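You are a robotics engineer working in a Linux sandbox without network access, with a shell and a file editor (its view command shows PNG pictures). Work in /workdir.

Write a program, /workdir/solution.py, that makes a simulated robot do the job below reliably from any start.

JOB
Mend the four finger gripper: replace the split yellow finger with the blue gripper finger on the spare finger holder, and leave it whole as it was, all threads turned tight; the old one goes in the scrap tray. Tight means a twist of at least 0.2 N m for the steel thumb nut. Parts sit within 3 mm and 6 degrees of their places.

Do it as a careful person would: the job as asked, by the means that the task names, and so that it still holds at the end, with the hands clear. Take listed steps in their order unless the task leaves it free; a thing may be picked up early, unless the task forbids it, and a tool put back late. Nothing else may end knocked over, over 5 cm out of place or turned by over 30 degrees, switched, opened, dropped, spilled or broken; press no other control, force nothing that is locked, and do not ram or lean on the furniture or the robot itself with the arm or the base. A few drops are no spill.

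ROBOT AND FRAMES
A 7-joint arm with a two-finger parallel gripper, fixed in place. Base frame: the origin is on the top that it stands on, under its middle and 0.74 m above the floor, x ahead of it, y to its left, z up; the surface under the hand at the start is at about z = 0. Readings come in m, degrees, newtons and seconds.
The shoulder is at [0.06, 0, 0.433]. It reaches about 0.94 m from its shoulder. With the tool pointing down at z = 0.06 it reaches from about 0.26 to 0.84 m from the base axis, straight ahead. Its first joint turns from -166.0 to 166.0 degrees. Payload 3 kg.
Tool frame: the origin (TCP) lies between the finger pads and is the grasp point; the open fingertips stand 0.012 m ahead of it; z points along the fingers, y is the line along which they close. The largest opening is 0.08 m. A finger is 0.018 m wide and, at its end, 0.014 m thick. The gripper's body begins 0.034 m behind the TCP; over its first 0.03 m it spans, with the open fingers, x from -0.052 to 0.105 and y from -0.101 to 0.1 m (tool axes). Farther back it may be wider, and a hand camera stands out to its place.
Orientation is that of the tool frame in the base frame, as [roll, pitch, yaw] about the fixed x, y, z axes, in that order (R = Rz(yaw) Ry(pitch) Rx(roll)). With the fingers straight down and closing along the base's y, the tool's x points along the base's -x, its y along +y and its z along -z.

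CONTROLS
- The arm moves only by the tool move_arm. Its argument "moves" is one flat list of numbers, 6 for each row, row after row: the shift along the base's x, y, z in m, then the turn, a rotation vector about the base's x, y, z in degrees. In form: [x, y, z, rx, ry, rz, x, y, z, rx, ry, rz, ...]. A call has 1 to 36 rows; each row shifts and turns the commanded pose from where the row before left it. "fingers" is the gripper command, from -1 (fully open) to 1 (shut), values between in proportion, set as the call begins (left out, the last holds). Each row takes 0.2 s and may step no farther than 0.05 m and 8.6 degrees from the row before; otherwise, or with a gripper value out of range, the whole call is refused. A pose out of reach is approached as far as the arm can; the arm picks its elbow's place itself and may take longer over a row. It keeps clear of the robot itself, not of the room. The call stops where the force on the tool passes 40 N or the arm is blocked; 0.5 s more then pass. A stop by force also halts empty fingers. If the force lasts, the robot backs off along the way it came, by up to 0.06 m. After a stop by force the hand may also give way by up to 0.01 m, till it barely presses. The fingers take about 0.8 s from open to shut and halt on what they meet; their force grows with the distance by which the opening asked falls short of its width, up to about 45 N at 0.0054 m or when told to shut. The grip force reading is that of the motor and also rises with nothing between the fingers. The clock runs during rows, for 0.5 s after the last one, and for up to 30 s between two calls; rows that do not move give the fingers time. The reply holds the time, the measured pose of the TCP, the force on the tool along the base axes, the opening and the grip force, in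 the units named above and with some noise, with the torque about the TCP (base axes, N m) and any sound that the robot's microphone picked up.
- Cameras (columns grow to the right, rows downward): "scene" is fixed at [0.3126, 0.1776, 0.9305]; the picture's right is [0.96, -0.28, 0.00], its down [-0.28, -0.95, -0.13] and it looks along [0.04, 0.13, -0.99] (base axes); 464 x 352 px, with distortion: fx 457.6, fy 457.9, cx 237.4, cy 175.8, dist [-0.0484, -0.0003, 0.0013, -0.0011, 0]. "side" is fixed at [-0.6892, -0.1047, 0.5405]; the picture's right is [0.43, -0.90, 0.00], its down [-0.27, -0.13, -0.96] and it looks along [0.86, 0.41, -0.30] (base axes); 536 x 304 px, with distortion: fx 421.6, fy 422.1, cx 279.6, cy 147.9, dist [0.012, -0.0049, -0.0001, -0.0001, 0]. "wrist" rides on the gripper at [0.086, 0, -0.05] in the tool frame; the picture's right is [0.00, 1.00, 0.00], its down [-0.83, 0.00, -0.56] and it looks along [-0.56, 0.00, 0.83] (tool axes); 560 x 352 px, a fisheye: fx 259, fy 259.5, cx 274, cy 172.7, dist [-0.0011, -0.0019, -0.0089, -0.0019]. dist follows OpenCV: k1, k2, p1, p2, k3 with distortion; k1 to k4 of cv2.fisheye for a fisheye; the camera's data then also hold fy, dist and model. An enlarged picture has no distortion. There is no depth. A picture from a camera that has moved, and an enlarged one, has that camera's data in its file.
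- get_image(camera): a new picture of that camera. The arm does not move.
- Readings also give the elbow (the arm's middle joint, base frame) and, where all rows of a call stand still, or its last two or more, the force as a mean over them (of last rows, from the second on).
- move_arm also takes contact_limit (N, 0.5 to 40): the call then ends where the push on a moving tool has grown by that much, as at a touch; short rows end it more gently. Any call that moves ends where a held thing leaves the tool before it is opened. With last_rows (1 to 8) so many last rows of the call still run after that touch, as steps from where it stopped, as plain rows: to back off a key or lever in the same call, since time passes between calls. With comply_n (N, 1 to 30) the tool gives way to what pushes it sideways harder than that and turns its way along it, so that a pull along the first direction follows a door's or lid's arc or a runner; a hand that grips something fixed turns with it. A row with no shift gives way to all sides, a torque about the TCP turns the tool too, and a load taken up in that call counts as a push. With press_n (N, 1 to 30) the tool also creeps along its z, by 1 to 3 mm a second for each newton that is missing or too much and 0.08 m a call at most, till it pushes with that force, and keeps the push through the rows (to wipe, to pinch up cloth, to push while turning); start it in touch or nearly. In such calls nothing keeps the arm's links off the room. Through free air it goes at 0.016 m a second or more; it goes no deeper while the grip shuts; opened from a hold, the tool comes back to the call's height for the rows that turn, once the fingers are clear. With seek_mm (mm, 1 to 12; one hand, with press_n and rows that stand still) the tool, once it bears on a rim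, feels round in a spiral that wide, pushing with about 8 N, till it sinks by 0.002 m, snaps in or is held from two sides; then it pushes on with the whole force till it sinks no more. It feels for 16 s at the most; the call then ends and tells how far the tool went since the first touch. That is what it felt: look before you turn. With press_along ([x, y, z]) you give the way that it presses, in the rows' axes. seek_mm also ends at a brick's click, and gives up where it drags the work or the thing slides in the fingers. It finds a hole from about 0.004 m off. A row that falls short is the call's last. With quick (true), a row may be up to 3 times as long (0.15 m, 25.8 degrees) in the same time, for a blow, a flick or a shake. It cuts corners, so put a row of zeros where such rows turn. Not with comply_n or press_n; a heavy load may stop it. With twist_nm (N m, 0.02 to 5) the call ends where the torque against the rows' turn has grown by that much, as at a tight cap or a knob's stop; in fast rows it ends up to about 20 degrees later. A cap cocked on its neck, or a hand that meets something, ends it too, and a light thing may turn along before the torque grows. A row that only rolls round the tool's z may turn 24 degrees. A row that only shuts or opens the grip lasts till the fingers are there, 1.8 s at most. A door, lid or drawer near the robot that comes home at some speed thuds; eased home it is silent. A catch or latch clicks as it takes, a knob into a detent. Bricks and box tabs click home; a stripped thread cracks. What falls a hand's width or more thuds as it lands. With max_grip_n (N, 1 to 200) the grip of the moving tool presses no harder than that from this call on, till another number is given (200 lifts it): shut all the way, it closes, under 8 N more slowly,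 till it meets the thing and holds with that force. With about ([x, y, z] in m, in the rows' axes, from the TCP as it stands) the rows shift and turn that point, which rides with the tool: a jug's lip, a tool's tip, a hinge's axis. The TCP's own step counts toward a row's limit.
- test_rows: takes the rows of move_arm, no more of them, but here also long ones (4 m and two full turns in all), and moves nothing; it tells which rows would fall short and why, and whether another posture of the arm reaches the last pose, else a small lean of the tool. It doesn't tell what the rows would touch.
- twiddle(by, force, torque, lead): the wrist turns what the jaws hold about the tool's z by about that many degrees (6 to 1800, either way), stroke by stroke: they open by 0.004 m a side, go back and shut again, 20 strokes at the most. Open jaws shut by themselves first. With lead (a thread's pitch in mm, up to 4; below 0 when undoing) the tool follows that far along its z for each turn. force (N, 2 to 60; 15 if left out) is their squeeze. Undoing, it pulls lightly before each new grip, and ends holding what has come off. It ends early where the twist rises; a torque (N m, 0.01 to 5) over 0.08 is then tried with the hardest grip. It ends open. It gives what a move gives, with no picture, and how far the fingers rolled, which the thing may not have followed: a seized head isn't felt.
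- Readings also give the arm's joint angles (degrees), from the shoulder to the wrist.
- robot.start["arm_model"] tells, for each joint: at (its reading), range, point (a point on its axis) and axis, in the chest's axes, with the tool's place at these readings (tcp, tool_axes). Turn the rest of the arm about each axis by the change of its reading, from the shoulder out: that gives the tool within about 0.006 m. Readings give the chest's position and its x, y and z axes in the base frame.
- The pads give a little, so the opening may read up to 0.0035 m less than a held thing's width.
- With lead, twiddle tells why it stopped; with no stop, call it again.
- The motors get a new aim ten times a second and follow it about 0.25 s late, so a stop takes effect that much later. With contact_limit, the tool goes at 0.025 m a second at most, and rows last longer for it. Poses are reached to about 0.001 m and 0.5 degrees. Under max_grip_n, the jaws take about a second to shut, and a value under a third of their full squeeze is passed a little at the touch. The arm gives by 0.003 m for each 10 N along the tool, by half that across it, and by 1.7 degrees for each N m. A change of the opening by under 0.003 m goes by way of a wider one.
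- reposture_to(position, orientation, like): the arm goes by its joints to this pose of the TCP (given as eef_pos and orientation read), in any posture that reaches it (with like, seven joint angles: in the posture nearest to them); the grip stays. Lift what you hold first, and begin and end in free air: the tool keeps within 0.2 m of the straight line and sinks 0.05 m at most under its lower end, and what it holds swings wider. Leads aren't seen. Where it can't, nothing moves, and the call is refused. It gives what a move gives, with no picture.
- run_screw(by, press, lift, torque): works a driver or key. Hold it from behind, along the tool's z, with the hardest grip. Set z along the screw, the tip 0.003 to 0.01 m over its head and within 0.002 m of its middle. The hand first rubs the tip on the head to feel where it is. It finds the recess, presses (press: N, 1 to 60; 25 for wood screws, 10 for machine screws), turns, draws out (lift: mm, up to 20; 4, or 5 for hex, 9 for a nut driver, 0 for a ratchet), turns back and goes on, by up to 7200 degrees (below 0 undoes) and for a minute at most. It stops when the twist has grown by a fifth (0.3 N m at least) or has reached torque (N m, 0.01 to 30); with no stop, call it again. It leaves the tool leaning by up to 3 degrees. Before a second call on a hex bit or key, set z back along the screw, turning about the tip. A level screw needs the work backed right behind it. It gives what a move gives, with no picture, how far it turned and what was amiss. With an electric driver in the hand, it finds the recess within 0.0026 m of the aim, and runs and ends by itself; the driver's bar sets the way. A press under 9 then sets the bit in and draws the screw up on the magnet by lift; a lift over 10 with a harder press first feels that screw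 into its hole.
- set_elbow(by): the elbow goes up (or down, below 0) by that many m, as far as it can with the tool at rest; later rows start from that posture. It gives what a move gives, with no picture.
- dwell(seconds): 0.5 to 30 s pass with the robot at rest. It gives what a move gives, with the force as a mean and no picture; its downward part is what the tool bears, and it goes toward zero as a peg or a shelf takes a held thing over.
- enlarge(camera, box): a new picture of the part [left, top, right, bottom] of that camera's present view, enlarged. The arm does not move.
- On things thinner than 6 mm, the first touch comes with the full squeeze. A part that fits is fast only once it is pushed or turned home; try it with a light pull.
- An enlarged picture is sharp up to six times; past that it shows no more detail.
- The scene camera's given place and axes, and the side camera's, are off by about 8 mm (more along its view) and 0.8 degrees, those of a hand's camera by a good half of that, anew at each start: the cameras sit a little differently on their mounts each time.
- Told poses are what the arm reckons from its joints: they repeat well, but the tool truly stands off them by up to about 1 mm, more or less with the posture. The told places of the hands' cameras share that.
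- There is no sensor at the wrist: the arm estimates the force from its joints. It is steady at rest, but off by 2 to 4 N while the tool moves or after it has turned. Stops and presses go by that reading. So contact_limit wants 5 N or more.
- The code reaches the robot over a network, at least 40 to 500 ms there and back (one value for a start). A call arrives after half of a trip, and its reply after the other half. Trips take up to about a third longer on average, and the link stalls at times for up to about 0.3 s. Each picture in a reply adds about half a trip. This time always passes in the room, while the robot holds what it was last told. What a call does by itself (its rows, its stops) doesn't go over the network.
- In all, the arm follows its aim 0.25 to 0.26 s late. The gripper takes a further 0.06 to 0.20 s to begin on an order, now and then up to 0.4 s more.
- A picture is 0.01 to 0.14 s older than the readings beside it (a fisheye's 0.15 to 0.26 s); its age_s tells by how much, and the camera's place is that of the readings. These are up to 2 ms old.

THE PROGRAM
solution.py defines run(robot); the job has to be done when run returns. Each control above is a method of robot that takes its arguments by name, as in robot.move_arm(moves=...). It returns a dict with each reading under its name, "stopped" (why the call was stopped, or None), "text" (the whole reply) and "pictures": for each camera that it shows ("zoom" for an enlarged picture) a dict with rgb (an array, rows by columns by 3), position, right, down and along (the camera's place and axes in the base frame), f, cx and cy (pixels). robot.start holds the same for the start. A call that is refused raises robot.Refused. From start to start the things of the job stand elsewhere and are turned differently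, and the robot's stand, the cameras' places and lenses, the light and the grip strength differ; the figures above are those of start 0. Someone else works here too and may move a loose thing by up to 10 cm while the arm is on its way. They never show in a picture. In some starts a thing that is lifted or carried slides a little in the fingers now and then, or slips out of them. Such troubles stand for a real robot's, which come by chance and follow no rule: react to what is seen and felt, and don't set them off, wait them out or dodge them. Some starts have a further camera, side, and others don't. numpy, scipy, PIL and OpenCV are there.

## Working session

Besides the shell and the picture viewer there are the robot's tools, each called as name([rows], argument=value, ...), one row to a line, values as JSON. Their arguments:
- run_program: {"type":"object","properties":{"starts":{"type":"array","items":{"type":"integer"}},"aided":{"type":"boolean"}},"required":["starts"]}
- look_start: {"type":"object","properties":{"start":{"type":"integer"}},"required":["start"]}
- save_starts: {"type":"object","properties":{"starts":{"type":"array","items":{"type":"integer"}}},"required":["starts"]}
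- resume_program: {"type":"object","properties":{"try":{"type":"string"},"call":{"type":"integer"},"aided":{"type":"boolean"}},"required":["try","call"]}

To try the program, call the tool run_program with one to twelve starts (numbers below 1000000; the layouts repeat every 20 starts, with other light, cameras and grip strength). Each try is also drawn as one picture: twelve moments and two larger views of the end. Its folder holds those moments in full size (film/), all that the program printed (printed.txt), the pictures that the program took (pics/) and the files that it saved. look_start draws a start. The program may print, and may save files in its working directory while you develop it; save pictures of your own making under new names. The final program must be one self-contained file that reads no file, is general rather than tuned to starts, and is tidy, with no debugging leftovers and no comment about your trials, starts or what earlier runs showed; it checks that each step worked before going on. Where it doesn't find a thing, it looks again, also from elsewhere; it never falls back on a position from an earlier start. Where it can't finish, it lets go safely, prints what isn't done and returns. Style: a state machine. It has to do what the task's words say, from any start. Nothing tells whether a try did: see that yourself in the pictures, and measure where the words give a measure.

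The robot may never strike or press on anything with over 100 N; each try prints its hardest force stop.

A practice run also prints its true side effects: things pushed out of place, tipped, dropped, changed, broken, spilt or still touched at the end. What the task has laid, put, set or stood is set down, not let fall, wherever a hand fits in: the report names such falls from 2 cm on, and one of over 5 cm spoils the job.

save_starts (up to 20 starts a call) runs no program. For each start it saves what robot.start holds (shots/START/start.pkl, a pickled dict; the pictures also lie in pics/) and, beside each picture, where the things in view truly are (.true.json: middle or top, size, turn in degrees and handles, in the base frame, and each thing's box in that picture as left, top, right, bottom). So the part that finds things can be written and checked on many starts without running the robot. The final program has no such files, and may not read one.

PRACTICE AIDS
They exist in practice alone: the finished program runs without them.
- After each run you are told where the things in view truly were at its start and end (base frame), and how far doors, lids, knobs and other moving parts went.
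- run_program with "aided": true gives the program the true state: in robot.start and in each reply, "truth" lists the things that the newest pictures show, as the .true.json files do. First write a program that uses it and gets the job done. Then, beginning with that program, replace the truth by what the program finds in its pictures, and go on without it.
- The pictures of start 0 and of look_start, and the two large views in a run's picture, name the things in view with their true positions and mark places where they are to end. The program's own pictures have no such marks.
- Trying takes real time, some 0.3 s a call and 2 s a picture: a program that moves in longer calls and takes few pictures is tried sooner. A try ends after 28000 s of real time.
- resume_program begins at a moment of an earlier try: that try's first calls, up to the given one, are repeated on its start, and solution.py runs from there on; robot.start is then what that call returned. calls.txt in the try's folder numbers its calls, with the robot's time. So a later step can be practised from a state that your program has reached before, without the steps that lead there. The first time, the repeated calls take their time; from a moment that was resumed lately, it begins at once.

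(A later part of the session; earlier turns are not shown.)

```bash
cd /workdir && cat src/70_plans.py src/60_pilot.py
```

```text
# ---------------------------------------------------------------- choosing grips and places

SLACK = 0.014     # by how much the jaws open wider than a part
SWEEP = 34.0      # degrees that the hand turns a nut to either side


def tip_depth(lean):
    """How far the jaws reach below the grasp point."""
    return 0.012 * np.cos(np.radians(lean)) + 0.009 * abs(np.sin(np.radians(lean)))


class Planner:
    """Lists ways to grip a part and to put it down, each with a cost, the cheapest first."""

    def __init__(self, pilot, eyes, tray):
        self.pilot, self.eyes, self.tray = pilot, eyes, tray
        self.kept = None        # place on the table that is kept free for the plate

    def keep_room_for(self, plate):
        for _, tool, width in self.grips(plate, False):
            grasp = inverse(tool) @ plate.place
            for _, place in islice(self.on_table(plate, tool, grasp, width), 20):
                put = place @ inverse(grasp)
                if len(self.pilot.postures_for(raised(put, 0.12), [put])):
                    self.kept = place
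                    return

    def inward(self, part):
        """The hand's yaw at a stud: with the camera over the gripper, the palm leans clear of its fingers."""
        return heading(self.eyes.base[:3, 3] - part.seat[:3, 3])

    def above(self, tool, load, least):
        """The pose over `tool`, at least `least` higher, at which hand and load are above all loose parts."""
        lowest = min(points[:, 2].min() for points in self.pilot.hand(tool, 0))
        if load:
            sag = DROOP * apart(tool, tool @ load[1]) * 1.5
            least, lowest = least + sag, min(lowest, load[0].shape.bottom(tool @ load[1]) - sag)
        return raised(tool, max(least, LOW + 0.004 - lowest))

    def sweep(self, part, tool):
        """The poses that the hand goes through if it turns the part here."""
        at_stud = part.kind is THUMB_NUT and apart(tool, part.seat) < 0.015
        return [tool, spun(tool, SWEEP), spun(tool, -SWEEP), tool] if at_stud else [tool]

    def tightness(self, part, tool, width, *but):
        """The tightest of the hand's poses when it works on the part here; None if there is no room."""
        if part is self.pilot.held:
            tool = raised(tool, 0.003)      # if it has slid in the jaws, they may touch down just before it does
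        tight = self.pilot.tightness(tool, width + SLACK, *but)
        for step in along(self.sweep(part, tool)[:3], 1, 5) if tight is not None else ():
            if self.pilot.gap(self.pilot.hand(step, 0)[0], *but) < 0.0035:
                return None
        return tight

    def grips(self, part, to_turn_over):
        """Cost, tool pose and width of each free grip on the part. Shallow and skewed grips are a last resort."""
        place, options = part.place, []
        cloud, lying = apply(place, part.shape.cloud(0.005)), abs(place[2, 2]) <= 0.8
        usual = self.inward(part) if part.round else heading(SHOULDER - place[:2, 3])
        leans = (-26, -15, 35, 46, 0, 18) if to_turn_over else part.kind.lean + np.arange(-50, 41, 5)
        makeshifts = list(product((0, 15, -15)[:1 + 2 * lying], (False, True)[:2 - part.mounted]))
        for point, closing, width, cost in part.kind.holds:
            centre = apply(place, point)
            bottom = cloud[np.linalg.norm(cloud[:, :2] - centre[:2], axis=1) < 0.02, 2].min()
            if closing is None and not lying:
                yaws = usual + np.arange(0, 360, 180 if part.mounted else 7.5)
            else:
                line = unit(np.cross(place[:3, 2], UP)) if closing is None else place[:3, :3] @ closing
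                yaws = heading(line) + np.array((90, -90) if abs(line[2]) < 0.4 else ())
            for (column, yaw), (row, lean), (skew, shallow) in product(enumerate(yaws), enumerate(leans), makeshifts):
                tips = centre[2] - 0.0025 if shallow else bottom + 0.0012
                tool = hand_pose((*centre[:2], max(centre[2] + part.kind.rise * (not to_turn_over), tips + tip_depth(lean))), yaw + skew, lean)
                awkward = abs(wrap(yaw - usual)) / 120 + 4 * (len(yaws) > 2 and column % 4 > 0) + 9 * (skew != 0) + 11 * shallow
                if not to_turn_over:
                    behind = (part.shape.middle(place) - centre)[:2] @ tool[:2, 0] < -0.03
                    awkward += abs(abs(lean) - part.kind.lean) / 10 + 1.5 * (lean < 0) + 2 * behind + 4 * (row % 2)
                options.append((cost + awkward, tool, width + 0.0015 * (skew != 0)))

        def if_free(cost, tool, width):
            tight = self.tightness(part, tool, width, part if to_turn_over else None)
            if tight is not None and len(self.pilot.postures_for(self.above(tool, None, 0.05), self.sweep(part, tool))):
                yield cost + tight, tool, width

        return in_order(sorted(options, key=HEAD), if_free)

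    def with_room(self, part, grasp, width, options, gap=0.0, weight=1.0):
        """Those of the options (cost, place) at which the part keeps `gap` from other things and the hand has room."""
        def if_free(cost, place):
            if not gap or self.pilot.gap(apply(raised(place, 0.005), part.shape.cloud(0.005)), part) >= gap:
                if (tight := self.tightness(part, place @ inverse(grasp), width, part)) is not None:
                    yield cost + weight * tight, place

        return in_order(sorted(options, key=HEAD), if_free)

    def on_seat(self, part, tool, grasp, width):
        if tilt_of(tool @ grasp) > 30:
            return []
        options = [(0.0, part.seat)]
        if part.round:
            turn = self.inward(part) - heading((part.seat @ inverse(grasp))[:3, 0])
            options = [(extra / 180, spun(part.seat, turn + extra)) for extra in (0, 180)]
        return self.with_room(part, grasp, width, options)

    def in_tray(self, part, tool, grasp, width):
        options, held = [], tool @ grasp
        for spin in range(-180, 180, 30):
            place = spun(levelled(held) if tilt_of(held) < 30 else held, spin)
            place = pose(self.tray.place[:3, 3] - part.shape.middle(place)) @ place
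            options.append((abs(spin) / 90, raised(place, TRAY_FLOOR - part.shape.bottom(place))))
        return self.with_room(part, grasp, width, options, 0.004)

    def on_table(self, part, tool, grasp, width):
        """Places on the bare table near by. A part that lies wrongly comes to rest one quarter turn nearer to upright.

        If this grip doesn't allow for that, it is moved as it lies, to where there is room for a better one.
        """
        held = tool @ grasp
        turned = self.turned_over(part, tool, grasp, width) if tilt_of(held) > 30 else None
        rest = self.lowered(part, held if tilt_of(held) > 30 else levelled(held), grasp, width, -0.002) if turned is None else turned
        steps = np.arange(-0.4, 0.41, 0.02)
        spots = apply(self.eyes.base, [(x, y, 0) for x in steps for y in steps]) * (1, 1, 0)
        costs = 7 * np.linalg.norm(spots[:, :2] - held[:2, 3], axis=1)
        costs += 12 * np.maximum(0, 0.12 - np.linalg.norm(spots - self.tray.place[:3, 3], axis=1))
        if turned is None and tilt_of(held) > 30:
            costs += 6 + 100 * np.maximum(0, 0.06 - np.linalg.norm(spots[:, :2] - part.place[:2, 3], axis=1))
        if part.shape is FINGER:
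            costs += 30 * np.maximum(0, 0.18 - np.linalg.norm(spots - self.eyes.base[:3, 3], axis=1))
        if part.kind is not RETAINER:
            costs += 8 * np.maximum(0, apply(inverse(self.pilot.leaflet), spots)[:, 1] - 0.12)      # away from the table's edge
            if self.kept is not None:
                beside = (np.abs(apply(inverse(self.kept), spots)[:, :2]) - (0.102, 0.045)).max(1)
                costs += np.interp(beside, (0.035, 0.04, 0.1), (5, 1, 0))
        options = []
        for spin in (0, 30, -30, 60, -60, 90, -90):
            place = pose((*-rest[:2, 3], 0)) @ spun(rest, spin)
            room = self.eyes.map.room(apply(place, part.shape.vertices[::3]) + spots[:, None]).min(1)
            reach = np.linalg.norm(spots[:, :2] + (place @ inverse(grasp))[:2, 3] - SHOULDER, axis=1)
            total = costs + abs(spin) / 90 + 30 * np.maximum(0, 0.05 - room) + 15 * np.maximum(0, np.abs(reach - 0.5) - 0.12)
            options += [(total[i], pose(spots[i]) @ place) for i in np.flatnonzero((room > 0.012) & (np.abs(reach - 0.52) < 0.24))]
        return self.with_room(part, grasp, width, options, 0.02 if part.kind is RETAINER else 0.029, weight=6.0)

    def lowered(self, part, place, grasp, width, margin):
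        """The held part's pose, taken down until it, the palm or, but for the margin, the jaws meet the table."""
        palm, tips = self.pilot.hand(place @ inverse(grasp), width + SLACK)
        return raised(place, -min(part.shape.bottom(place), palm[:, 2].min() - 0.0035, tips[:, 2].min() - margin))

    def turned_over(self, part, tool, grasp, width):
        """The pose just over the table from which the part, let go, settles a quarter turn nearer to upright."""
        wanted = 90 if tilt_of(tool @ grasp) > 135 else 0
        lean = np.degrees(np.arctan2(tool[2, 0], -tool[2, 2]))
        options = []
        for new_lean in range(-60, 81, 2):
            place = self.lowered(part, tool @ pose(turn=(0, new_lean - lean, 0)) @ grasp, grasp, width, 0.001)
            short, fall = abs(tilt_of(place) - wanted), part.shape.bottom(place)
            if short < (3 if part.shape is FINGER else 20 if wanted == 0 else 14) and fall < 0.007:
                options.append((short + 1500 * fall, place))
        return min(options, key=HEAD, default=(0, None))[1]


# ---------------------------------------------------------------- finding ways

SHOULDER = np.array([0.06, 0.0])
POST = np.array([-0.17, 0.175])
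HIGH = 0.34       # the hand is above everything on the bench
LOW = 0.115       # the hand and its load are above any loose part
DROOP = 0.25      # slope by which a held part may sag in the jaws
EASE = 6.0        # degrees that a joint keeps from its limits


def folding(tool):
    """Cost of a pose that has the wrist so near the shoulder that the arm gets in its own way."""
    return np.interp(np.linalg.norm(apply(tool, (0, 0, -0.21)) - (*SHOULDER, 0.433)), (0.15, 0.25, 0.4), (6, 2.2, 0))


def arc(start, goal, spin, bulge):
    """Poses from start to goal that go round the robot, turning by a further `spin` degrees and bulging to the left."""
    first, last = (complex(*(end[:2, 3] - SHOULDER)) for end in (start, goal))
    turn = difference(start, goal)[1]
    count = int(max(np.hypot(apart(start, goal), 2 * bulge) / 0.013, np.linalg.norm(turn + spin * UP) / 6)) + 1
    steps = []
    for share in np.arange(count + 1) / count:
        point = first * (last / first) ** np.sin(share * np.pi / 2) ** 2
        point += 1j * np.exp(1j * np.angle(last - first)) * bulge * np.sin(share * np.pi)
        step = yawed(spin * share) @ pose(turn=turn * share) @ start
        step[:2, 3] = SHOULDER + (point.real, point.imag)
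        steps.append(step)
    return steps


class Pilot:
    """Knows what stands on the bench, and takes the hand from place to place clear of it."""

    def __init__(self, arm, start):
        self.arm, self.model = arm, Kinematics(start)
        self.fixtures, self.parts = [(STAND, SAME)], []
        self.leaflet = self.wall = None
        self.held, self.grasp = None, None      # the part in the jaws and its pose in the tool frame
        self.goal, self.balked = SAME, []       # the latest goal, and those that led to a setback

    def things(self, *but):
        known = [part for part in self.parts if (part.mounted or not part.lost) and part is not self.held and part not in but]
        return self.fixtures + [(part.shape, part.place) for part in known]

    def missing(self):
        return [part for part in self.parts if part.lost and part is not self.held]

    def gap(self, points, *but):
        """Distance from the points to the nearest thing, up to 3 cm."""
        things = self.things(*but) + ([] if self.leaflet is None else [(LEAFLET, self.leaflet)])
        return min(shape.gap(apply(inverse(place), points)) for shape, place in things)

    def hand(self, tool, opening):
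        """Points on the palm and on the jaws."""
        return apply(tool, PALM.cloud(0.007)), np.vstack([apply(place, JAW.cloud(0.004)) for _, place in jaws(tool, opening)])

    def tightness(self, tool, opening, *but):
        """From 0 to 1, how tight the room is for the hand to come straight down to this pose; None if there is none."""
        palm, tips = self.hand(tool, opening)
        least = palm[:, 2].min()
        if tips[:, 2].min() < 0.0005:
            return None
        for rise in (0, 0.015, 0.03, 0.05, 0.07, 0.09, 0.12):
            least = min(least, self.gap(palm + rise * UP, *but))
            if least < (0.0002 if self.held else 0.0015) or self.gap(tips + (rise + 0.002) * UP, *but) < 0.002:
                return None
        return max(0.0, 1 - least / 0.02) ** 2

    def is_free(self, tool, load, *but):
        """Whether the hand may pass here with its load, a part and its pose in the tool frame."""
        points = self.hand(tool, 0.05 if load else self.arm.opening + 0.02)
        if load:
            cloud = apply(tool @ load[1], load[0].shape.cloud(0.005))
            slope = 0.8 if load[0].lost else DROOP
            points += (cloud - slope * np.linalg.norm(cloud[:, :2] - tool[:2, 3], axis=1, keepdims=True) * UP,)
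            but += (load[0],)
        points = np.vstack(points)
        return points[:, 2].min() > (HIGH - 0.045 if self.leaflet is None else LOW) and self.gap(points, *but) > 0.011

    @property
    def load(self):
        return self.held and (self.held, self.grasp)

    def routes(self, start, goal, load):
        """Free ways, the lowest first: straight up or down, across or round what is between, and straight to the goal.

        After them come those on which the hand turns the long way round.
        """
        turn = difference(start, goal)[1][2]
        for spin in (0, -360 * np.sign(turn))[:1 + (abs(turn) > 60)]:
            arcs = {bulge: arc(start, goal, spin, bulge) for bulge in (0, 0.1, -0.1)[:3 if apart(start, goal) > 0.1 else 1]}
            for z, bulge in product(np.arange(min(start[2, 3], goal[2, 3]), HIGH + 0.1, 0.012), list(arcs)):
                steps = [at_height(step, z) for step in arcs.get(bulge, ())]
                if steps and all(self.is_free(step, load) for first in (3, 1, 2, 0) for step in steps[first::4]):
                    del arcs[bulge]
                    yield [steps[0], *steps, steps[-1], goal]

    def link_room(self, joints):
        """The room that elbow, forearm and wrist have, on the scale of EASE."""
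        balls = self.model.links(joints)
        gaps = [balls[..., 2] - 0.03, np.linalg.norm(balls[..., :2] - POST, axis=2) - 0.025]
        if self.leaflet is not None:
            _, y, z = np.moveaxis(apply(inverse(self.leaflet), balls), -1, 0)
            gaps += [0.84 * y + 0.54 * z, apply(inverse(self.wall), balls)[..., 1] - 0.045]
        for shape, place in self.things():
            if shape in (FINGER, STAND):
                local = apply(inverse(place), balls)
                gaps.append(np.linalg.norm(local - np.clip(local, *shape.extent), axis=2))
        return np.minimum(400 * (np.min(gaps, (0, 2)) - LINK), 1000 * self.model.fold_room(joints))

    def ease(self, joints, poses):
        """For each posture, how well it keeps from limits, sudden swings and things while the tool follows the poses."""
        ease = np.full(len(joints), 99.0)
        for step in along(poses, 0.02, 6.5):
            if not (ease > 0).any():
                break
            moved, reached = self.model.solve(joints, step, 3)
            ease = np.minimum.reduce([ease, self.model.margin(moved), np.where(reached, 99, -99),
                                      25 - np.abs(moved - joints).max(1), self.link_room(moved)])
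            joints = moved
        return ease

    def direct_way(self, goal, onward):
        """A way to the goal, from which the arm can go on through `onward`, without a change of posture."""
        tool, joints = self.arm.tool, self.arm.joints[None]
        needed = np.clip(self.ease(joints, [tool, tool])[0] - 1, 0, EASE / 2 if self.held else EASE)
        return next((way for way in self.routes(tool, goal, self.load) if self.ease(joints, [tool, *way, *onward])[0] > needed), None)

    def can_swing(self, start, end, sag=0.0):
        """Whether arm and hand stay free as the joints go straight from start to end, also if the hand sags."""
        line = np.linspace(start, end, int(np.abs(end - start).max() / 6) + 12)
        room, tools = self.link_room(line), self.model.forward(line[1:-1])[0]
        return room.min() > min(0, room[0] - 1) and all(self.is_free(raised(tool, -sag), self.load) for tool in tools)

    def risen(self, joints):
        """How far the hand can easily go straight up from this posture while it is among things, and the posture then."""
        tool, best = self.model.tool_at(joints), (0.0, joints)
        for rise in np.arange(0.01, min(0.055, HIGH - 0.1 - tool[2, 3]), 0.01):
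            if self.ease(joints[None], [tool, raised(tool, rise)])[0] < EASE / 2:
                break
            best = rise, self.model.solve(joints[None], raised(tool, rise), 5)[0][0]
        return best

    def lifted(self, joints):
        """A posture near this one, and freely reached from it, that has the hand high up. None if there is none."""
        here = self.model.tool_at(joints)[:3, 3]
        if here[2] > HIGH - 0.02:
            return joints
        tries = np.random.default_rng(0).normal(joints, (8, 25, 8, 15, 8, 20, 1), (3000, 7))
        tries = tries[(self.model.margin(tries) > EASE) & (self.link_room(tries) > EASE)]
        early, end = (self.model.forward(joints + share * (tries - joints))[0][:, :3, 3] - here for share in (0.3, 1.0))
        order = np.argsort(8 * np.linalg.norm(early[:, :2], axis=1) + np.linalg.norm(end, axis=1) + 0.001 * np.linalg.norm(tries - joints, axis=1))
        return next((high for high in tries[order][here[2] + end[order, 2] > HIGH - 0.015][:30] if self.can_swing(joints, high)), None)

    def postures_for(self, goal, onward):
        """Postures at the goal from which the arm can go on through `onward`, the best first."""
        postures = self.model.postures(goal)
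        ease = self.ease(postures, [goal, goal, *onward])
        order = np.argsort(0.01 * np.abs(postures - self.arm.joints).max(1) + 0.05 * np.abs(postures[:, 2]) - np.minimum(ease, 18))
        return postures[order][ease[order] > EASE]

    def swing_to(self, joints):
        """Takes the joints straight to this posture, in steps too short for a detour. False if one is refused."""
        widest = np.abs(joints - self.arm.joints).max()
        steps = np.linspace(self.arm.joints, joints, int(widest / 15) + 2)[1:]
        return widest < 5 or all(self.arm.reposture(self.model.tool_at(step), step) for step in steps)

    def change_posture(self, goal, onward):
        """Goes to the goal by the joints, over two high postures, into one that suits `onward`. False if there is none."""
        arm = self.arm
        for joints in self.postures_for(goal, onward)[:20]:
            if not self.is_free(arm.tool, self.load):
                arm.follow(next(self.routes(arm.tool, arm.tool, self.load), [arm.tool])[:1])
            (rise, start), (_, end) = self.risen(arm.joints), self.risen(joints)
            if (top := self.lifted(start)) is None:
                break
            if (over := self.lifted(end)) is not None and self.can_swing(top, over, 0.04):
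                arm.follow([raised(arm.tool, rise)])
                if all(map(self.swing_to, (top, over, end))):
                    arm.follow([at_height(goal, arm.tool[2, 3]), goal])
                    return True
        return False

    def go(self, choices):
        """Goes to the first of the choices (cost, goal, onward poses, ...) that the arm can manage, and returns that choice.

        Each earlier setback near a goal counts as a further cost. So does a change of posture,
        a high one with a part in the jaws: from up there it would fall far.
        """
        def ways(cost, goal, *rest):
            doubt = sum(2.0 for shift, turn in (difference(goal, other) for other in self.balked)
                        if np.linalg.norm(shift) < 0.03 and np.linalg.norm(turn) < 12)
            return [(cost + doubt + extra, extra, (cost, goal, *rest)) for extra in (0.0, 5.0 if self.held else 0.6)]

        for _, reposture, choice in in_order(choices, ways):
            self.goal = choice[1]
            if reposture:
                if self.change_posture(*choice[1:3]):
                    return choice
            elif way := self.direct_way(*choice[1:3]):
                self.arm.follow(way)
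                return choice
        raise NoWay("the arm has no way to get there")

    def go_to_see(self, point, distance, leans, earlier=(), thing=None):
        """Takes the camera to where it has a clear view of the point, from another side than in the earlier views."""
        choices = []
        target = point + 0.012 * np.vstack([np.eye(3), -np.eye(3)[:2]])
        present = heading(self.arm.tool[:3, 0])
        for turn, lean in product((0, 35, -35, 70, -70, 105, -105, 140, -140, 180), leans):
            for further in np.arange(0, 0.3, 0.025):
                tool = self.arm.facing(point, present + turn, lean, distance + further)
                if self.is_free(tool, self.load):
                    view = View(self.arm.wrist_picture, tool @ self.arm.mount)
                    screens = self.things(thing) + ([(self.held.shape, tool @ self.grasp)] if self.held else [])
                    likeness = max([unit(point - view.eye) @ unit(point - other.eye) for other in earlier], default=0)
                    cost = 2 * view.hidden(target, screens, 0).mean() + 8 * max(0, likeness - 0.8) + abs(turn) / 200 + 5 * further
                    choices.append((cost + folding(tool), tool, [raised(tool, 0.05)]))
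                    break
        self.go(sorted(choices, key=HEAD))
```

```bash
cd /workdir && cat src/50_parts.py src/55_arm.py src/65_eyes.py
```

```text
# ---------------------------------------------------------------- the parts

@dataclass(frozen=True, eq=False)
class Kind:
    shape: Shape
    colour: str
    rests: tuple            # ways in which it can lie, each with the turn about the vertical after which it looks the same
    holds: tuple = ()       # where to grip it: point, closing direction (None if round), width, cost
    entry: float = 0.0      # height over its seat at which it has to find its way in
    lean: float = 17.0      # of the hand that carries it
    rise: float = 0.0       # of the grasp point over the hold, for a grip with the jaws' tips
    squeeze: float = 30.0


ON_SIDE, OVERTURNED = pose(turn=(0, 90, 0)), pose(turn=(0, 180, 0))
FINGER_RESTS = ((SAME, 360), *((pose(turn=(0, 94, 0)) @ yawed(roll), 360) for roll in (0, 90, 180, 270)))
FINGER_HOLDS = (((-0.001, 0, 0.079), (1, 0, 0), 0.015, 0.0), ((-0.002, 0, 0.079), (0, 1, 0), 0.018, 1.0),
                *(((0, 0, z), (1, 0, 0), width, cost) for z, width, cost in ((0.05, 0.0165, 3.0), (0.025, 0.0165, 3.0), (0.003, 0.026, 9.0))),
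                *(((0, 0, z), (0, 1, 0), width, cost) for z, width, cost in ((0.05, 0.02, 3.0), (0.025, 0.02, 3.0), (0.003, 0.026, 9.0))),
                ((-0.0015, 0, 0.09), (1, 0, 0), 0.014, 9.0), ((-0.002, 0, 0.09), (0, 1, 0), 0.016, 9.0))
PLATE_HOLDS = tuple(((side * x, 0, 0), (0, 1, 0), 0.034, cost) for x, cost in ((0.064, 0.0), (0.088, 4.0)) for side in (-1, 1))
BLUE_FINGER = Kind(FINGER, "blue", FINGER_RESTS, FINGER_HOLDS, 0.006, lean=10.0)
YELLOW_FINGER = Kind(FINGER, "yellow", FINGER_RESTS, FINGER_HOLDS, 0.006, lean=10.0)
RETAINER = Kind(PLATE, "plain", ((SAME, 180),), PLATE_HOLDS, 0.092, lean=7.0, squeeze=200.0)
RED_SPACER = Kind(SPACER, "red", ((SAME, 0), (ON_SIDE, 180)), (((0, 0, 0), None, 0.02, 0.0),), 0.023, lean=17.0, rise=0.0095)
THUMB_NUT = Kind(NUT, "plain", ((SAME, 0), (ON_SIDE, 360), (OVERTURNED, 0)), (((0, 0, 0.002), None, 0.0256, 0.0),), 0.013,
                 lean=14.0, rise=0.008, squeeze=200.0)
SCRAP_TRAY = Kind(TRAY, "red", ((SAME, 180),))


@dataclass(eq=False)
class Part:
    name: str
    kind: Kind
    layer: int = 0              # parts of a higher layer hold those of a lower one down
    seat: np.ndarray = None     # its place on the gripper
    place: np.ndarray = None    # where it was last known to be
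    lost: bool = False          # it is not there any more, or, if held, it sits in the jaws in an unknown way
    threaded: bool = False
    tight: bool = False
    tries: int = 0

    @property
    def shape(self):
        return self.kind.shape

    @property
    def round(self):
        return self.kind.rests[0][1] == 0

    @property
    def mounted(self):
        """On the gripper, at its seat or on the way to it."""
        if self.place is None or self.seat is None:
            return False
        return apart(self.place, self.seat) < 0.015 and self.place[2, 3] > self.seat[2, 3] - 0.005 and tilt_of(self.place) < 35

    @property
    def seated(self):
        shift, turn = difference(self.seat, self.place)
        return np.abs(shift).max() < 0.0025 and tilt_of(self.place) < 5 and (self.round or abs(turn[2]) < 5)


# ---------------------------------------------------------------- the robot

class Arm:
    """The robot's controls with its latest readings. `aim` is the pose that it was last told."""

    def __init__(self, robot):
        self.robot = robot
        self.note(robot.start)
        self.aim = self.tool
        self.wrist_picture = robot.start["pictures"]["wrist"]
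        self.mount = inverse(self.tool) @ View(self.wrist_picture).frame
        self.steady = True
        self.wary = False       # the hand has met something and may not be clear of it yet

    def note(self, reply):
        self.tool = pose(reply["eef_pos"])
        self.tool[:3, :3] = Rotation.from_euler("xyz", reply["orientation"], degrees=True).as_matrix()
        self.joints, self.opening = np.array(reply["joint angles"], float), reply["opening"]
        self.steady = False

    def move(self, *poses, stride=0.025, swing=8.51, wait=0, **options):
        """Goes through the poses after `wait` rows at rest. True if a limit among the options ended the move."""
        rows = [np.zeros(6)] * wait
        for step in along([self.aim, *poses], stride, swing):
            shift, turn = difference(self.aim, step)
            shift, turn = shift.round(4), turn.round(1)
            self.aim = pose(self.aim[:3, 3] + shift, turn) @ pose(-self.aim[:3, 3]) @ self.aim
            rows.append(np.r_[shift, turn])
        for first in range(0, len(rows), 36):
            reply = self.robot.move_arm(moves=np.ravel(rows[first:first + 36]).tolist(), **options)
            self.note(reply)
            if stop := reply["stopped"]:
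                self.aim = self.tool
                if "left the tool" in stop:
                    raise Slipped("the part slipped out of the jaws")
                if "asked" not in stop:
                    self.wary = True
                    raise Trouble(stop)
                return True
        return False

    def follow(self, way):
        """Goes along a way through free air; if wary, slowly and ready to stop."""
        start = self.aim = self.tool
        self.move(*way, way[-1], **({"contact_limit": 15, "swing": 3} if self.wary else {}))
        shift, turn = difference(self.tool, way[-1])
        if np.linalg.norm(shift) > 0.006 or np.linalg.norm(turn) > 3:
            self.aim = self.tool
            raise Trouble("the arm fell short of its aim")
        self.wary &= np.linalg.norm(difference(start, self.tool)[0]) < 0.05

    def trim(self):
        """Takes half of the arm's present error off its next moves."""
        shift, turn = difference(self.aim, self.tool)
        self.aim = pose(self.aim[:3, 3] + shift / 2, turn / 2) @ pose(-self.aim[:3, 3]) @ self.aim

    def feel(self, z, stride, limit=6.0):
        """Goes straight up or down to height z. False if something stays in the way."""
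        way = np.sign(z - self.tool[2, 3])
        for _ in range(5):
            before = self.tool[2, 3]
            if not self.move(at_height(self.aim, z), stride=stride, contact_limit=limit):
                return way * (z - self.tool[2, 3]) < 0.0014
            if abs(self.tool[2, 3] - before) < 0.001:
                break
            stride = min(stride, 0.001)
        return False

    def spread(self, opening):
        self.move(wait=1, fingers=float(np.clip(1 - opening / 0.04, -1, 1)))

    def shut(self, squeeze):
        self.move(wait=1, fingers=1.0, max_grip_n=squeeze)
        self.move(wait=3)

    def reposture(self, goal, joints):
        orientation = Rotation.from_matrix(goal[:3, :3]).as_euler("xyz", degrees=True)
        try:
            reply = self.robot.reposture_to(position=goal[:3, 3].tolist(), orientation=orientation.tolist(), like=joints.tolist())
        except self.robot.Refused:
            return False
        self.note(reply)
        self.aim = self.tool
        if reply["stopped"]:
            raise (Slipped if "left the tool" in reply["stopped"] else Trouble)(reply["stopped"])
        return True

    def look(self, points=None, margin=0.0):
        """The wrist camera's view; if points are given, enlarged to show just them and a margin."""
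        if not self.steady:
            self.note(self.robot.dwell(seconds=0.5))
            self.steady = True
        frame, screens = self.tool @ self.mount, jaws(self.tool, self.opening)
        if points is not None:
            wide = View(self.wrist_picture, frame)
            pixels = wide.project(points)
            half = max(40, int(np.ptp(pixels, axis=0).max() / 2 + margin * wide.scale(points.mean(0))))
            if half < 150:
                middle = np.clip((pixels.min(0) + pixels.max(0)).astype(int) // 2, half, wide.size - half)
                reply = self.robot.enlarge(camera="wrist", box=np.r_[middle - half, middle + half].tolist())
                return View(reply["pictures"]["zoom"], frame, screens)
        return View(self.robot.get_image(camera="wrist")["pictures"]["wrist"], frame, screens)

    def facing(self, point, yaw, lean, distance):
        """The tool's pose at which the wrist camera faces the point from this distance."""
        tool = hand_pose((0, 0, 0), yaw, lean)
        return pose(point - apply(tool @ self.mount, (0, 0, distance))) @ tool


# ---------------------------------------------------------------- seeing the parts

class Eyes:
    """Keeps the places of the parts up to date, with the wrist camera."""

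    def __init__(self, arm, pilot):
        self.arm, self.pilot = arm, pilot
        self.base = self.table_shade = self.map = None

    def overview(self, point, turn=0.0):
        """A wide view from high above the point, or from the nearest place that the arm reaches."""
        if (leaflet := self.pilot.leaflet) is not None:
            point = point + leaflet[:3, 1] * max(0, 0.06 - apply(inverse(leaflet), point)[1])
        outward = point[:2] - SHOULDER
        point = np.r_[SHOULDER + unit(outward) * np.clip(np.linalg.norm(outward), 0.33, 0.62), 0]
        self.pilot.go([(abs(extra) / 90, self.arm.facing(point, heading(-outward) + turn + extra, 25, 0.45), ())
                       for extra in (0, 40, -40, 90, -90, 180)])
        return self.arm.look()

    def find_base(self):
        """Rough pose of the gripper and its split finger's slot, as the wrist camera sees them from above."""
        robot = self.arm.robot
        views = [View(picture) for picture in robot.start["pictures"].values()]
        ahead = heading(robot.start["eef_pos"])
        for turn in (0, 20, -20, None):
            score, base, _ = max(map(find_gripper, views), key=HEAD)
            if score > 0.55:
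                view = self.overview(base[:3, 3])
                score, base, split = find_gripper(view)
                if score > 0.7:
                    return base, split, view
            if turn is not None:
                views = [self.overview(apply(yawed(ahead + turn), (0.5, 0, 0))), View(robot.get_image(camera="scene")["pictures"]["scene"])]
        raise Trouble("the gripper to be mended is nowhere to be seen")

    def map_bench(self, base, first):
        """Finds the table's shade, its bare places and the leaflet."""
        views = [first] + [self.overview(apply(base, (x, y, 0)), turn) for x, y, turn in
                           ((0.16, 0.08, -25), (0.1, -0.05, 20), (-0.12, -0.04, 0), (-0.1, 0.1, -25))]
        ring = apply(base, level(np.vstack([circle(radius, count=90) for radius in (0.12, 0.14, 0.16)]), 0))
        shades = np.vstack([sample(view.shades, view.project(ring)) for view in views])
        company = (np.linalg.norm(shades[:, None] - shades[None], axis=2) < 0.04)
        self.table_shade = np.median(shades[company[company.sum(1).argmax()]], 0)
        self.chart(base, views, 0.025)
        return views

    def chart(self, base, views, margin):
        self.map = TableMap(base)
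        for view in views:
            self.map.add(view, colours(view, self.table_shade)["table"])
        self.pilot.leaflet = self.map.leaflet() @ pose((0, margin, 0))
        self.pilot.wall = base @ yawed(0 if base[:3, 1] @ self.pilot.leaflet[:3, 1] > 0 else 180) @ pose((0, -0.375, 0))

    def calibrate(self, base, group, earlier):
        """Exact pose of the gripper, and with it the true mount of the wrist camera, from views of the group all round.

        The earlier views and the map are corrected to match.
        """
        views, centre = [], apply(base, (0, 0, 0.08))
        for lean in (35, 0, 20, 5):
            self.pilot.go_to_see(centre, 0.22, (lean,), views)
            views.append(self.arm.look())
        for _ in range(3):
            base = reconcile(group, base, views)
            if min(fit(group, base, [view], (0.0001, 0.0001, 0, 0, 0, 0))[1] for view in views) > 0.62:
                mount = inverse(self.arm.tool) @ views[-1].frame
                for view in earlier:
                    view.frame = view.frame @ inverse(self.arm.mount) @ mount
                self.base, self.arm.mount = base, mount
                return self.chart(base, earlier, 0.005)
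        raise Trouble("the gripper does not look as it should")

    def riders(self, view):
        """The jaws and what they hold."""
        return view.screens + ([(self.pilot.held.shape, self.arm.tool @ self.pilot.grasp)] if self.pilot.held else [])

    def matcher(self, view, part):
        """The part's colour in the view, leaving out where something else may hide it or be taken for it."""
        masks, scale = colours(view, self.table_shade), view.scale(self.base[:3, 3] + BODY_Z * UP)
        known = [other for other in self.pilot.parts if other is not part and other is not self.pilot.held and not other.lost]
        alike = [(other.shape, other.place) for other in known if other.shape in (part.shape, FINGER)
                 or other.kind.colour == part.kind.colour and other.kind is not RETAINER]
        colour, skip = masks[part.kind.colour], view.paint(alike + self.riders(view), 1 + 0.002 * scale)
        if part.kind.colour == "blue":
            skip |= view.paint([(PORT, self.base)], 2)
        if part.kind.colour == "plain":
            plate = view.paint([(PLATE, other.place) for other in known if other.kind is RETAINER])
            skip |= (view.paint([(BODY, self.base)], 2) | ~self.map.top(view)) & ~plate
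            skip |= grown(plate, 2) & grown(~plate, 2) | grown(masks["red"], 2) & ~masks["red"]
            colour = np.where(plate, (colour | masks["table"]) & highlights(view, 0.035 * scale), colour)
        return Match(view, part.shape, colour, skip)

    def watch(self, view):
        """Marks those loose parts as lost in whose place the view shows bare table. True if all are still there."""
        table = colours(view, self.table_shade)["table"] & ~view.paint(self.riders(view), 3)
        self.map.add(view, table)
        for part in self.pilot.parts:
            if not part.lost and part is not self.pilot.held and part.shape.bottom(part.place) < 0.02:
                if view.shows(view.project(part.shape.middle(part.place)), 10):
                    inside = ~grown(~view.paint(coloured(part.shape, part.place)), 2)
                    part.lost = inside.sum() > 20 and table[inside].mean() > 0.35
        return not self.pilot.missing()

    def resting(self, part, pixels):
        """All poses in which the part could rest with its middle at these pixels, each in its view."""
        places = []
        for support, (rest, period) in product((0.0, TRAY_FLOOR, 0.008, BODY_Z, 0.08), part.kind.rests):
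            height = support + part.shape.middle(rest)[2] - part.shape.bottom(rest)
            middle = np.mean([view.spot(pixel, height) for view, pixel in pixels], 0)
            if abs(self.support_under(part, middle) - support) < 0.002 and STAND.gap(middle[None]) > 0:
                turned = [yawed(yaw) @ rest for yaw in np.arange(0, max(period, 1), 15)]
                places += [pose(middle - part.shape.middle(rest)) @ rest for rest in turned]
        return places

    def support_under(self, part, point):
        """Height of what lies beneath the point."""
        tops = [0.0]
        for shape, place in self.pilot.things(part):
            top = {BODY: BODY_Z, PLATE: 0.004, TRAY: TRAY_FLOOR}.get(shape)
            if top and shape.gap(np.r_[apply(inverse(place), point)[:2], top - 0.001][None]) < 0:
                tops.append(place[2, 3] + top)
        return max(tops)

    def sightings(self, view, part):
        """Points at which the view shows a patch like the part, the likeliest first."""
        match, found = self.matcher(view, part), []
        mask = ndimage.binary_opening(match.colour & match.judged) & view.shows(np.dstack(np.indices(view.size[::-1])[::-1]))
        for pixel, area in blobs(mask, 12)[:30]:
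            point = view.spot(pixel, 0.02)
            size = np.sqrt(area) / view.scale(point) / part.shape.size
            if 0.12 < size < 1 and np.linalg.norm(point[:2] - SHOULDER) < 0.85 and apply(inverse(self.pilot.leaflet), point)[1] > -0.01:
                score, place = max(((match(place), place) for place in self.resting(part, [(view, pixel)])), key=HEAD, default=(0, None))
                if score > 0.25:
                    found.append(((0 if part.place is None else apart(place, part.place)) - score, part.shape.middle(place)))
        return [point for _, point in sorted(found, key=HEAD)]

    def examine(self, part, point):
        """Looks at the point from two sides. True if the part lies there, in whatever way; its place is then known."""
        views = []
        for _ in range(2):
            self.pilot.go_to_see(point, 0.17 + part.shape.size / 2, (0, 20, -20), views, part)
            views.append(self.arm.look(point[None], 0.6 * part.shape.size + 0.025))
        score, place = self.recognise(part, point, views)
        if score > 1.0:
            part.place, part.lost = place, False
        return not part.lost

    def recognise(self, part, point, views):
        """Score (up to 2) and pose of the best match of the part's colour and edges near the point."""
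        matches, pixels, askew = [self.matcher(view, part) for view in views], [], []
        for match in matches:
            if patches := blobs(ndimage.binary_opening(match.colour & match.judged, iterations=2), 30)[:4]:
                near = match.view.project(point)
                pixels.append((match.view, max(patches, key=lambda patch: np.sqrt(patch[1]) - np.linalg.norm(patch[0] - near))[0]))
        if part.seat is not None and np.linalg.norm(point[:2] - part.seat[:2, 3]) < 0.04:
            for rise, pitch in product(np.arange(0, part.kind.entry, 0.005), (0,) if part.round else (0, -6, 6, -12, 12)):
                askew.append(raised(part.seat, rise) @ pose(turn=(0, pitch, 0)))
        best = self.best_of(part, askew + (self.resting(part, pixels) if pixels else []), matches)
        for pixel in pixels if best[0] < 1.3 else ():       # in one view the patch may run into something else
            best = max(best, self.best_of(part, self.resting(part, [pixel]), matches), key=HEAD)
        if best[0] < 1.5 and len(pixels) == 2:              # it may lean on something
            guesses = tumble(partial(colour_score, matches), part.shape, crossing(pixels))
            if part.shape in (PLATE, SPACER):
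                guesses = [place @ OVERTURNED if tilt_of(place) > 90 else place for place in guesses]
            score, place = self.best_of(part, [place @ yawed(roll) for place in guesses for roll in (0, 90, 180, 270)], matches, True)
            best = max(best, (score - 0.3, place), key=HEAD)
        return best

    def best_of(self, part, guesses, matches, leaning=False):
        """Score and corrected pose of the best guess. Those that match the colour best are tried, in each stance."""
        scored = sorted(((colour_score(matches, place), place) for place in guesses), key=lambda entry: -entry[0])
        scored = [(score, place) for score, place in scored if score > max(0.15, scored[0][0] - 0.35)]
        stances = [[place for _, place in scored if round(tilt_of(place) / 90) == stance][:7] for stance in range(3)]
        views, best = [match.view for match in matches], (0.0, None)
        for place in sum(stances, []):
            place = climb(partial(colour_score, matches), place, max(0.003, 0.025 * part.shape.size))
            loose = 6 if leaning or part.shape.bottom(place) > 0.02 else 1.5
            for _ in range(3 if leaning else 1):
                place, support = fit([(part.shape, SAME)], place, views, (0.003, 0.003, 0.0005 * loose, loose, loose, 9), self.pilot.things(part))
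            best = max(best, (support + colour_score(matches, place), place), key=HEAD)
        return best

    def confirm(self, part, views=None):
        """Checks a part near its known place, by a close look unless views are given. True if it is there; the place is then corrected."""
        views = views or [self.arm.look(apply(part.place, part.shape.vertices), 0.015)]
        doubt = (0.003, 0.003, 0, 0, 0, 4)
        if part.mounted:
            doubt = (0.0005, 0.0005, 0.003, 0.3, 0.3, 0) if part.round else (0.001, 0.001, 0.002, 1, 1, 2)
        place, support = fit([(part.shape, SAME)], part.place, views, doubt, self.pilot.things(part))
        match = max(self.matcher(view, part)(place) for view in views)
        part.lost = support < 0.35 or support + match < 0.8
        if not part.lost:
            part.place = place
            if part.mounted and part.seated and abs(place[2, 3] - part.seat[2, 3]) < 0.0018:
                part.place = pose(views[0].spot(views[0].project(place[:3, 3]), part.seat[2, 3]) - place[:3, 3]) @ levelled(place)
        return not part.lost

    def look_at_hand(self, *places):
        """A close look at the held part, and at these other places for it."""
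        outlines = [apply(place, self.pilot.held.shape.vertices) for place in (self.arm.tool @ self.pilot.grasp, *places)]
        return self.arm.look(np.vstack(outlines), 0.012)

    def locate_in_hand(self, view):
        """The pose of the held part in the jaws."""
        part, grasp, tool = self.pilot.held, self.pilot.grasp, self.arm.tool
        screens = [(shape, inverse(tool) @ place) for shape, place in self.pilot.things()]
        for doubt, enough in (((0.002, 0.0007, 0.002, 1.5, 4, 2), 0.6), ((0.005, 0.001, 0.006, 3, 14, 4), 0.45)):
            shift, support = fit([(part.shape, grasp)], SAME, [view.relative_to(tool)], doubt, screens)
            if support > enough:
                slide, turn = difference(grasp, shift @ grasp)
                return pose(slide) @ grasp if part.round and np.linalg.norm(turn) < 3.5 else shift @ grasp
        part.lost = True
        raise Trouble(f"the {part.name} does not sit in the jaws as it should")

    def moved_in_hand(self):
        """Whether the held part has slid or turned in the jaws; its pose there is then corrected."""
        grasp = self.locate_in_hand(self.look_at_hand())
        slide, turn = difference(self.pilot.grasp, grasp)
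        if moved := np.linalg.norm(slide) > 0.0015 or np.linalg.norm(turn) > 1.3:
            self.pilot.grasp = grasp
        return moved

    def seat_offset(self, view):
        """By how much this view shows the held part's seat off its known place."""
        part, whole = self.pilot.held, self.pilot.fixtures + [(other.shape, other.seat) for other in self.pilot.parts]
        guides = {FINGER: (BODY,), SPACER: (STUD, PLATE), NUT: (STUD, SPACER)}[part.shape]
        group = [(shape, inverse(part.seat) @ place) for shape, place in whole if shape in guides]
        screens = [(shape, place) for shape, place in self.pilot.things() if shape not in guides] + self.riders(view)
        seat, support = fit(group, part.seat, [view], (0.002, 0.002, 0.0007, 0, 0, 0.7), screens)
        if support < 0.4:
            raise Trouble(f"the seat of the {part.name} does not look as it should")
        return (seat - part.seat)[:3, 3] * (1, 1, 0)
```

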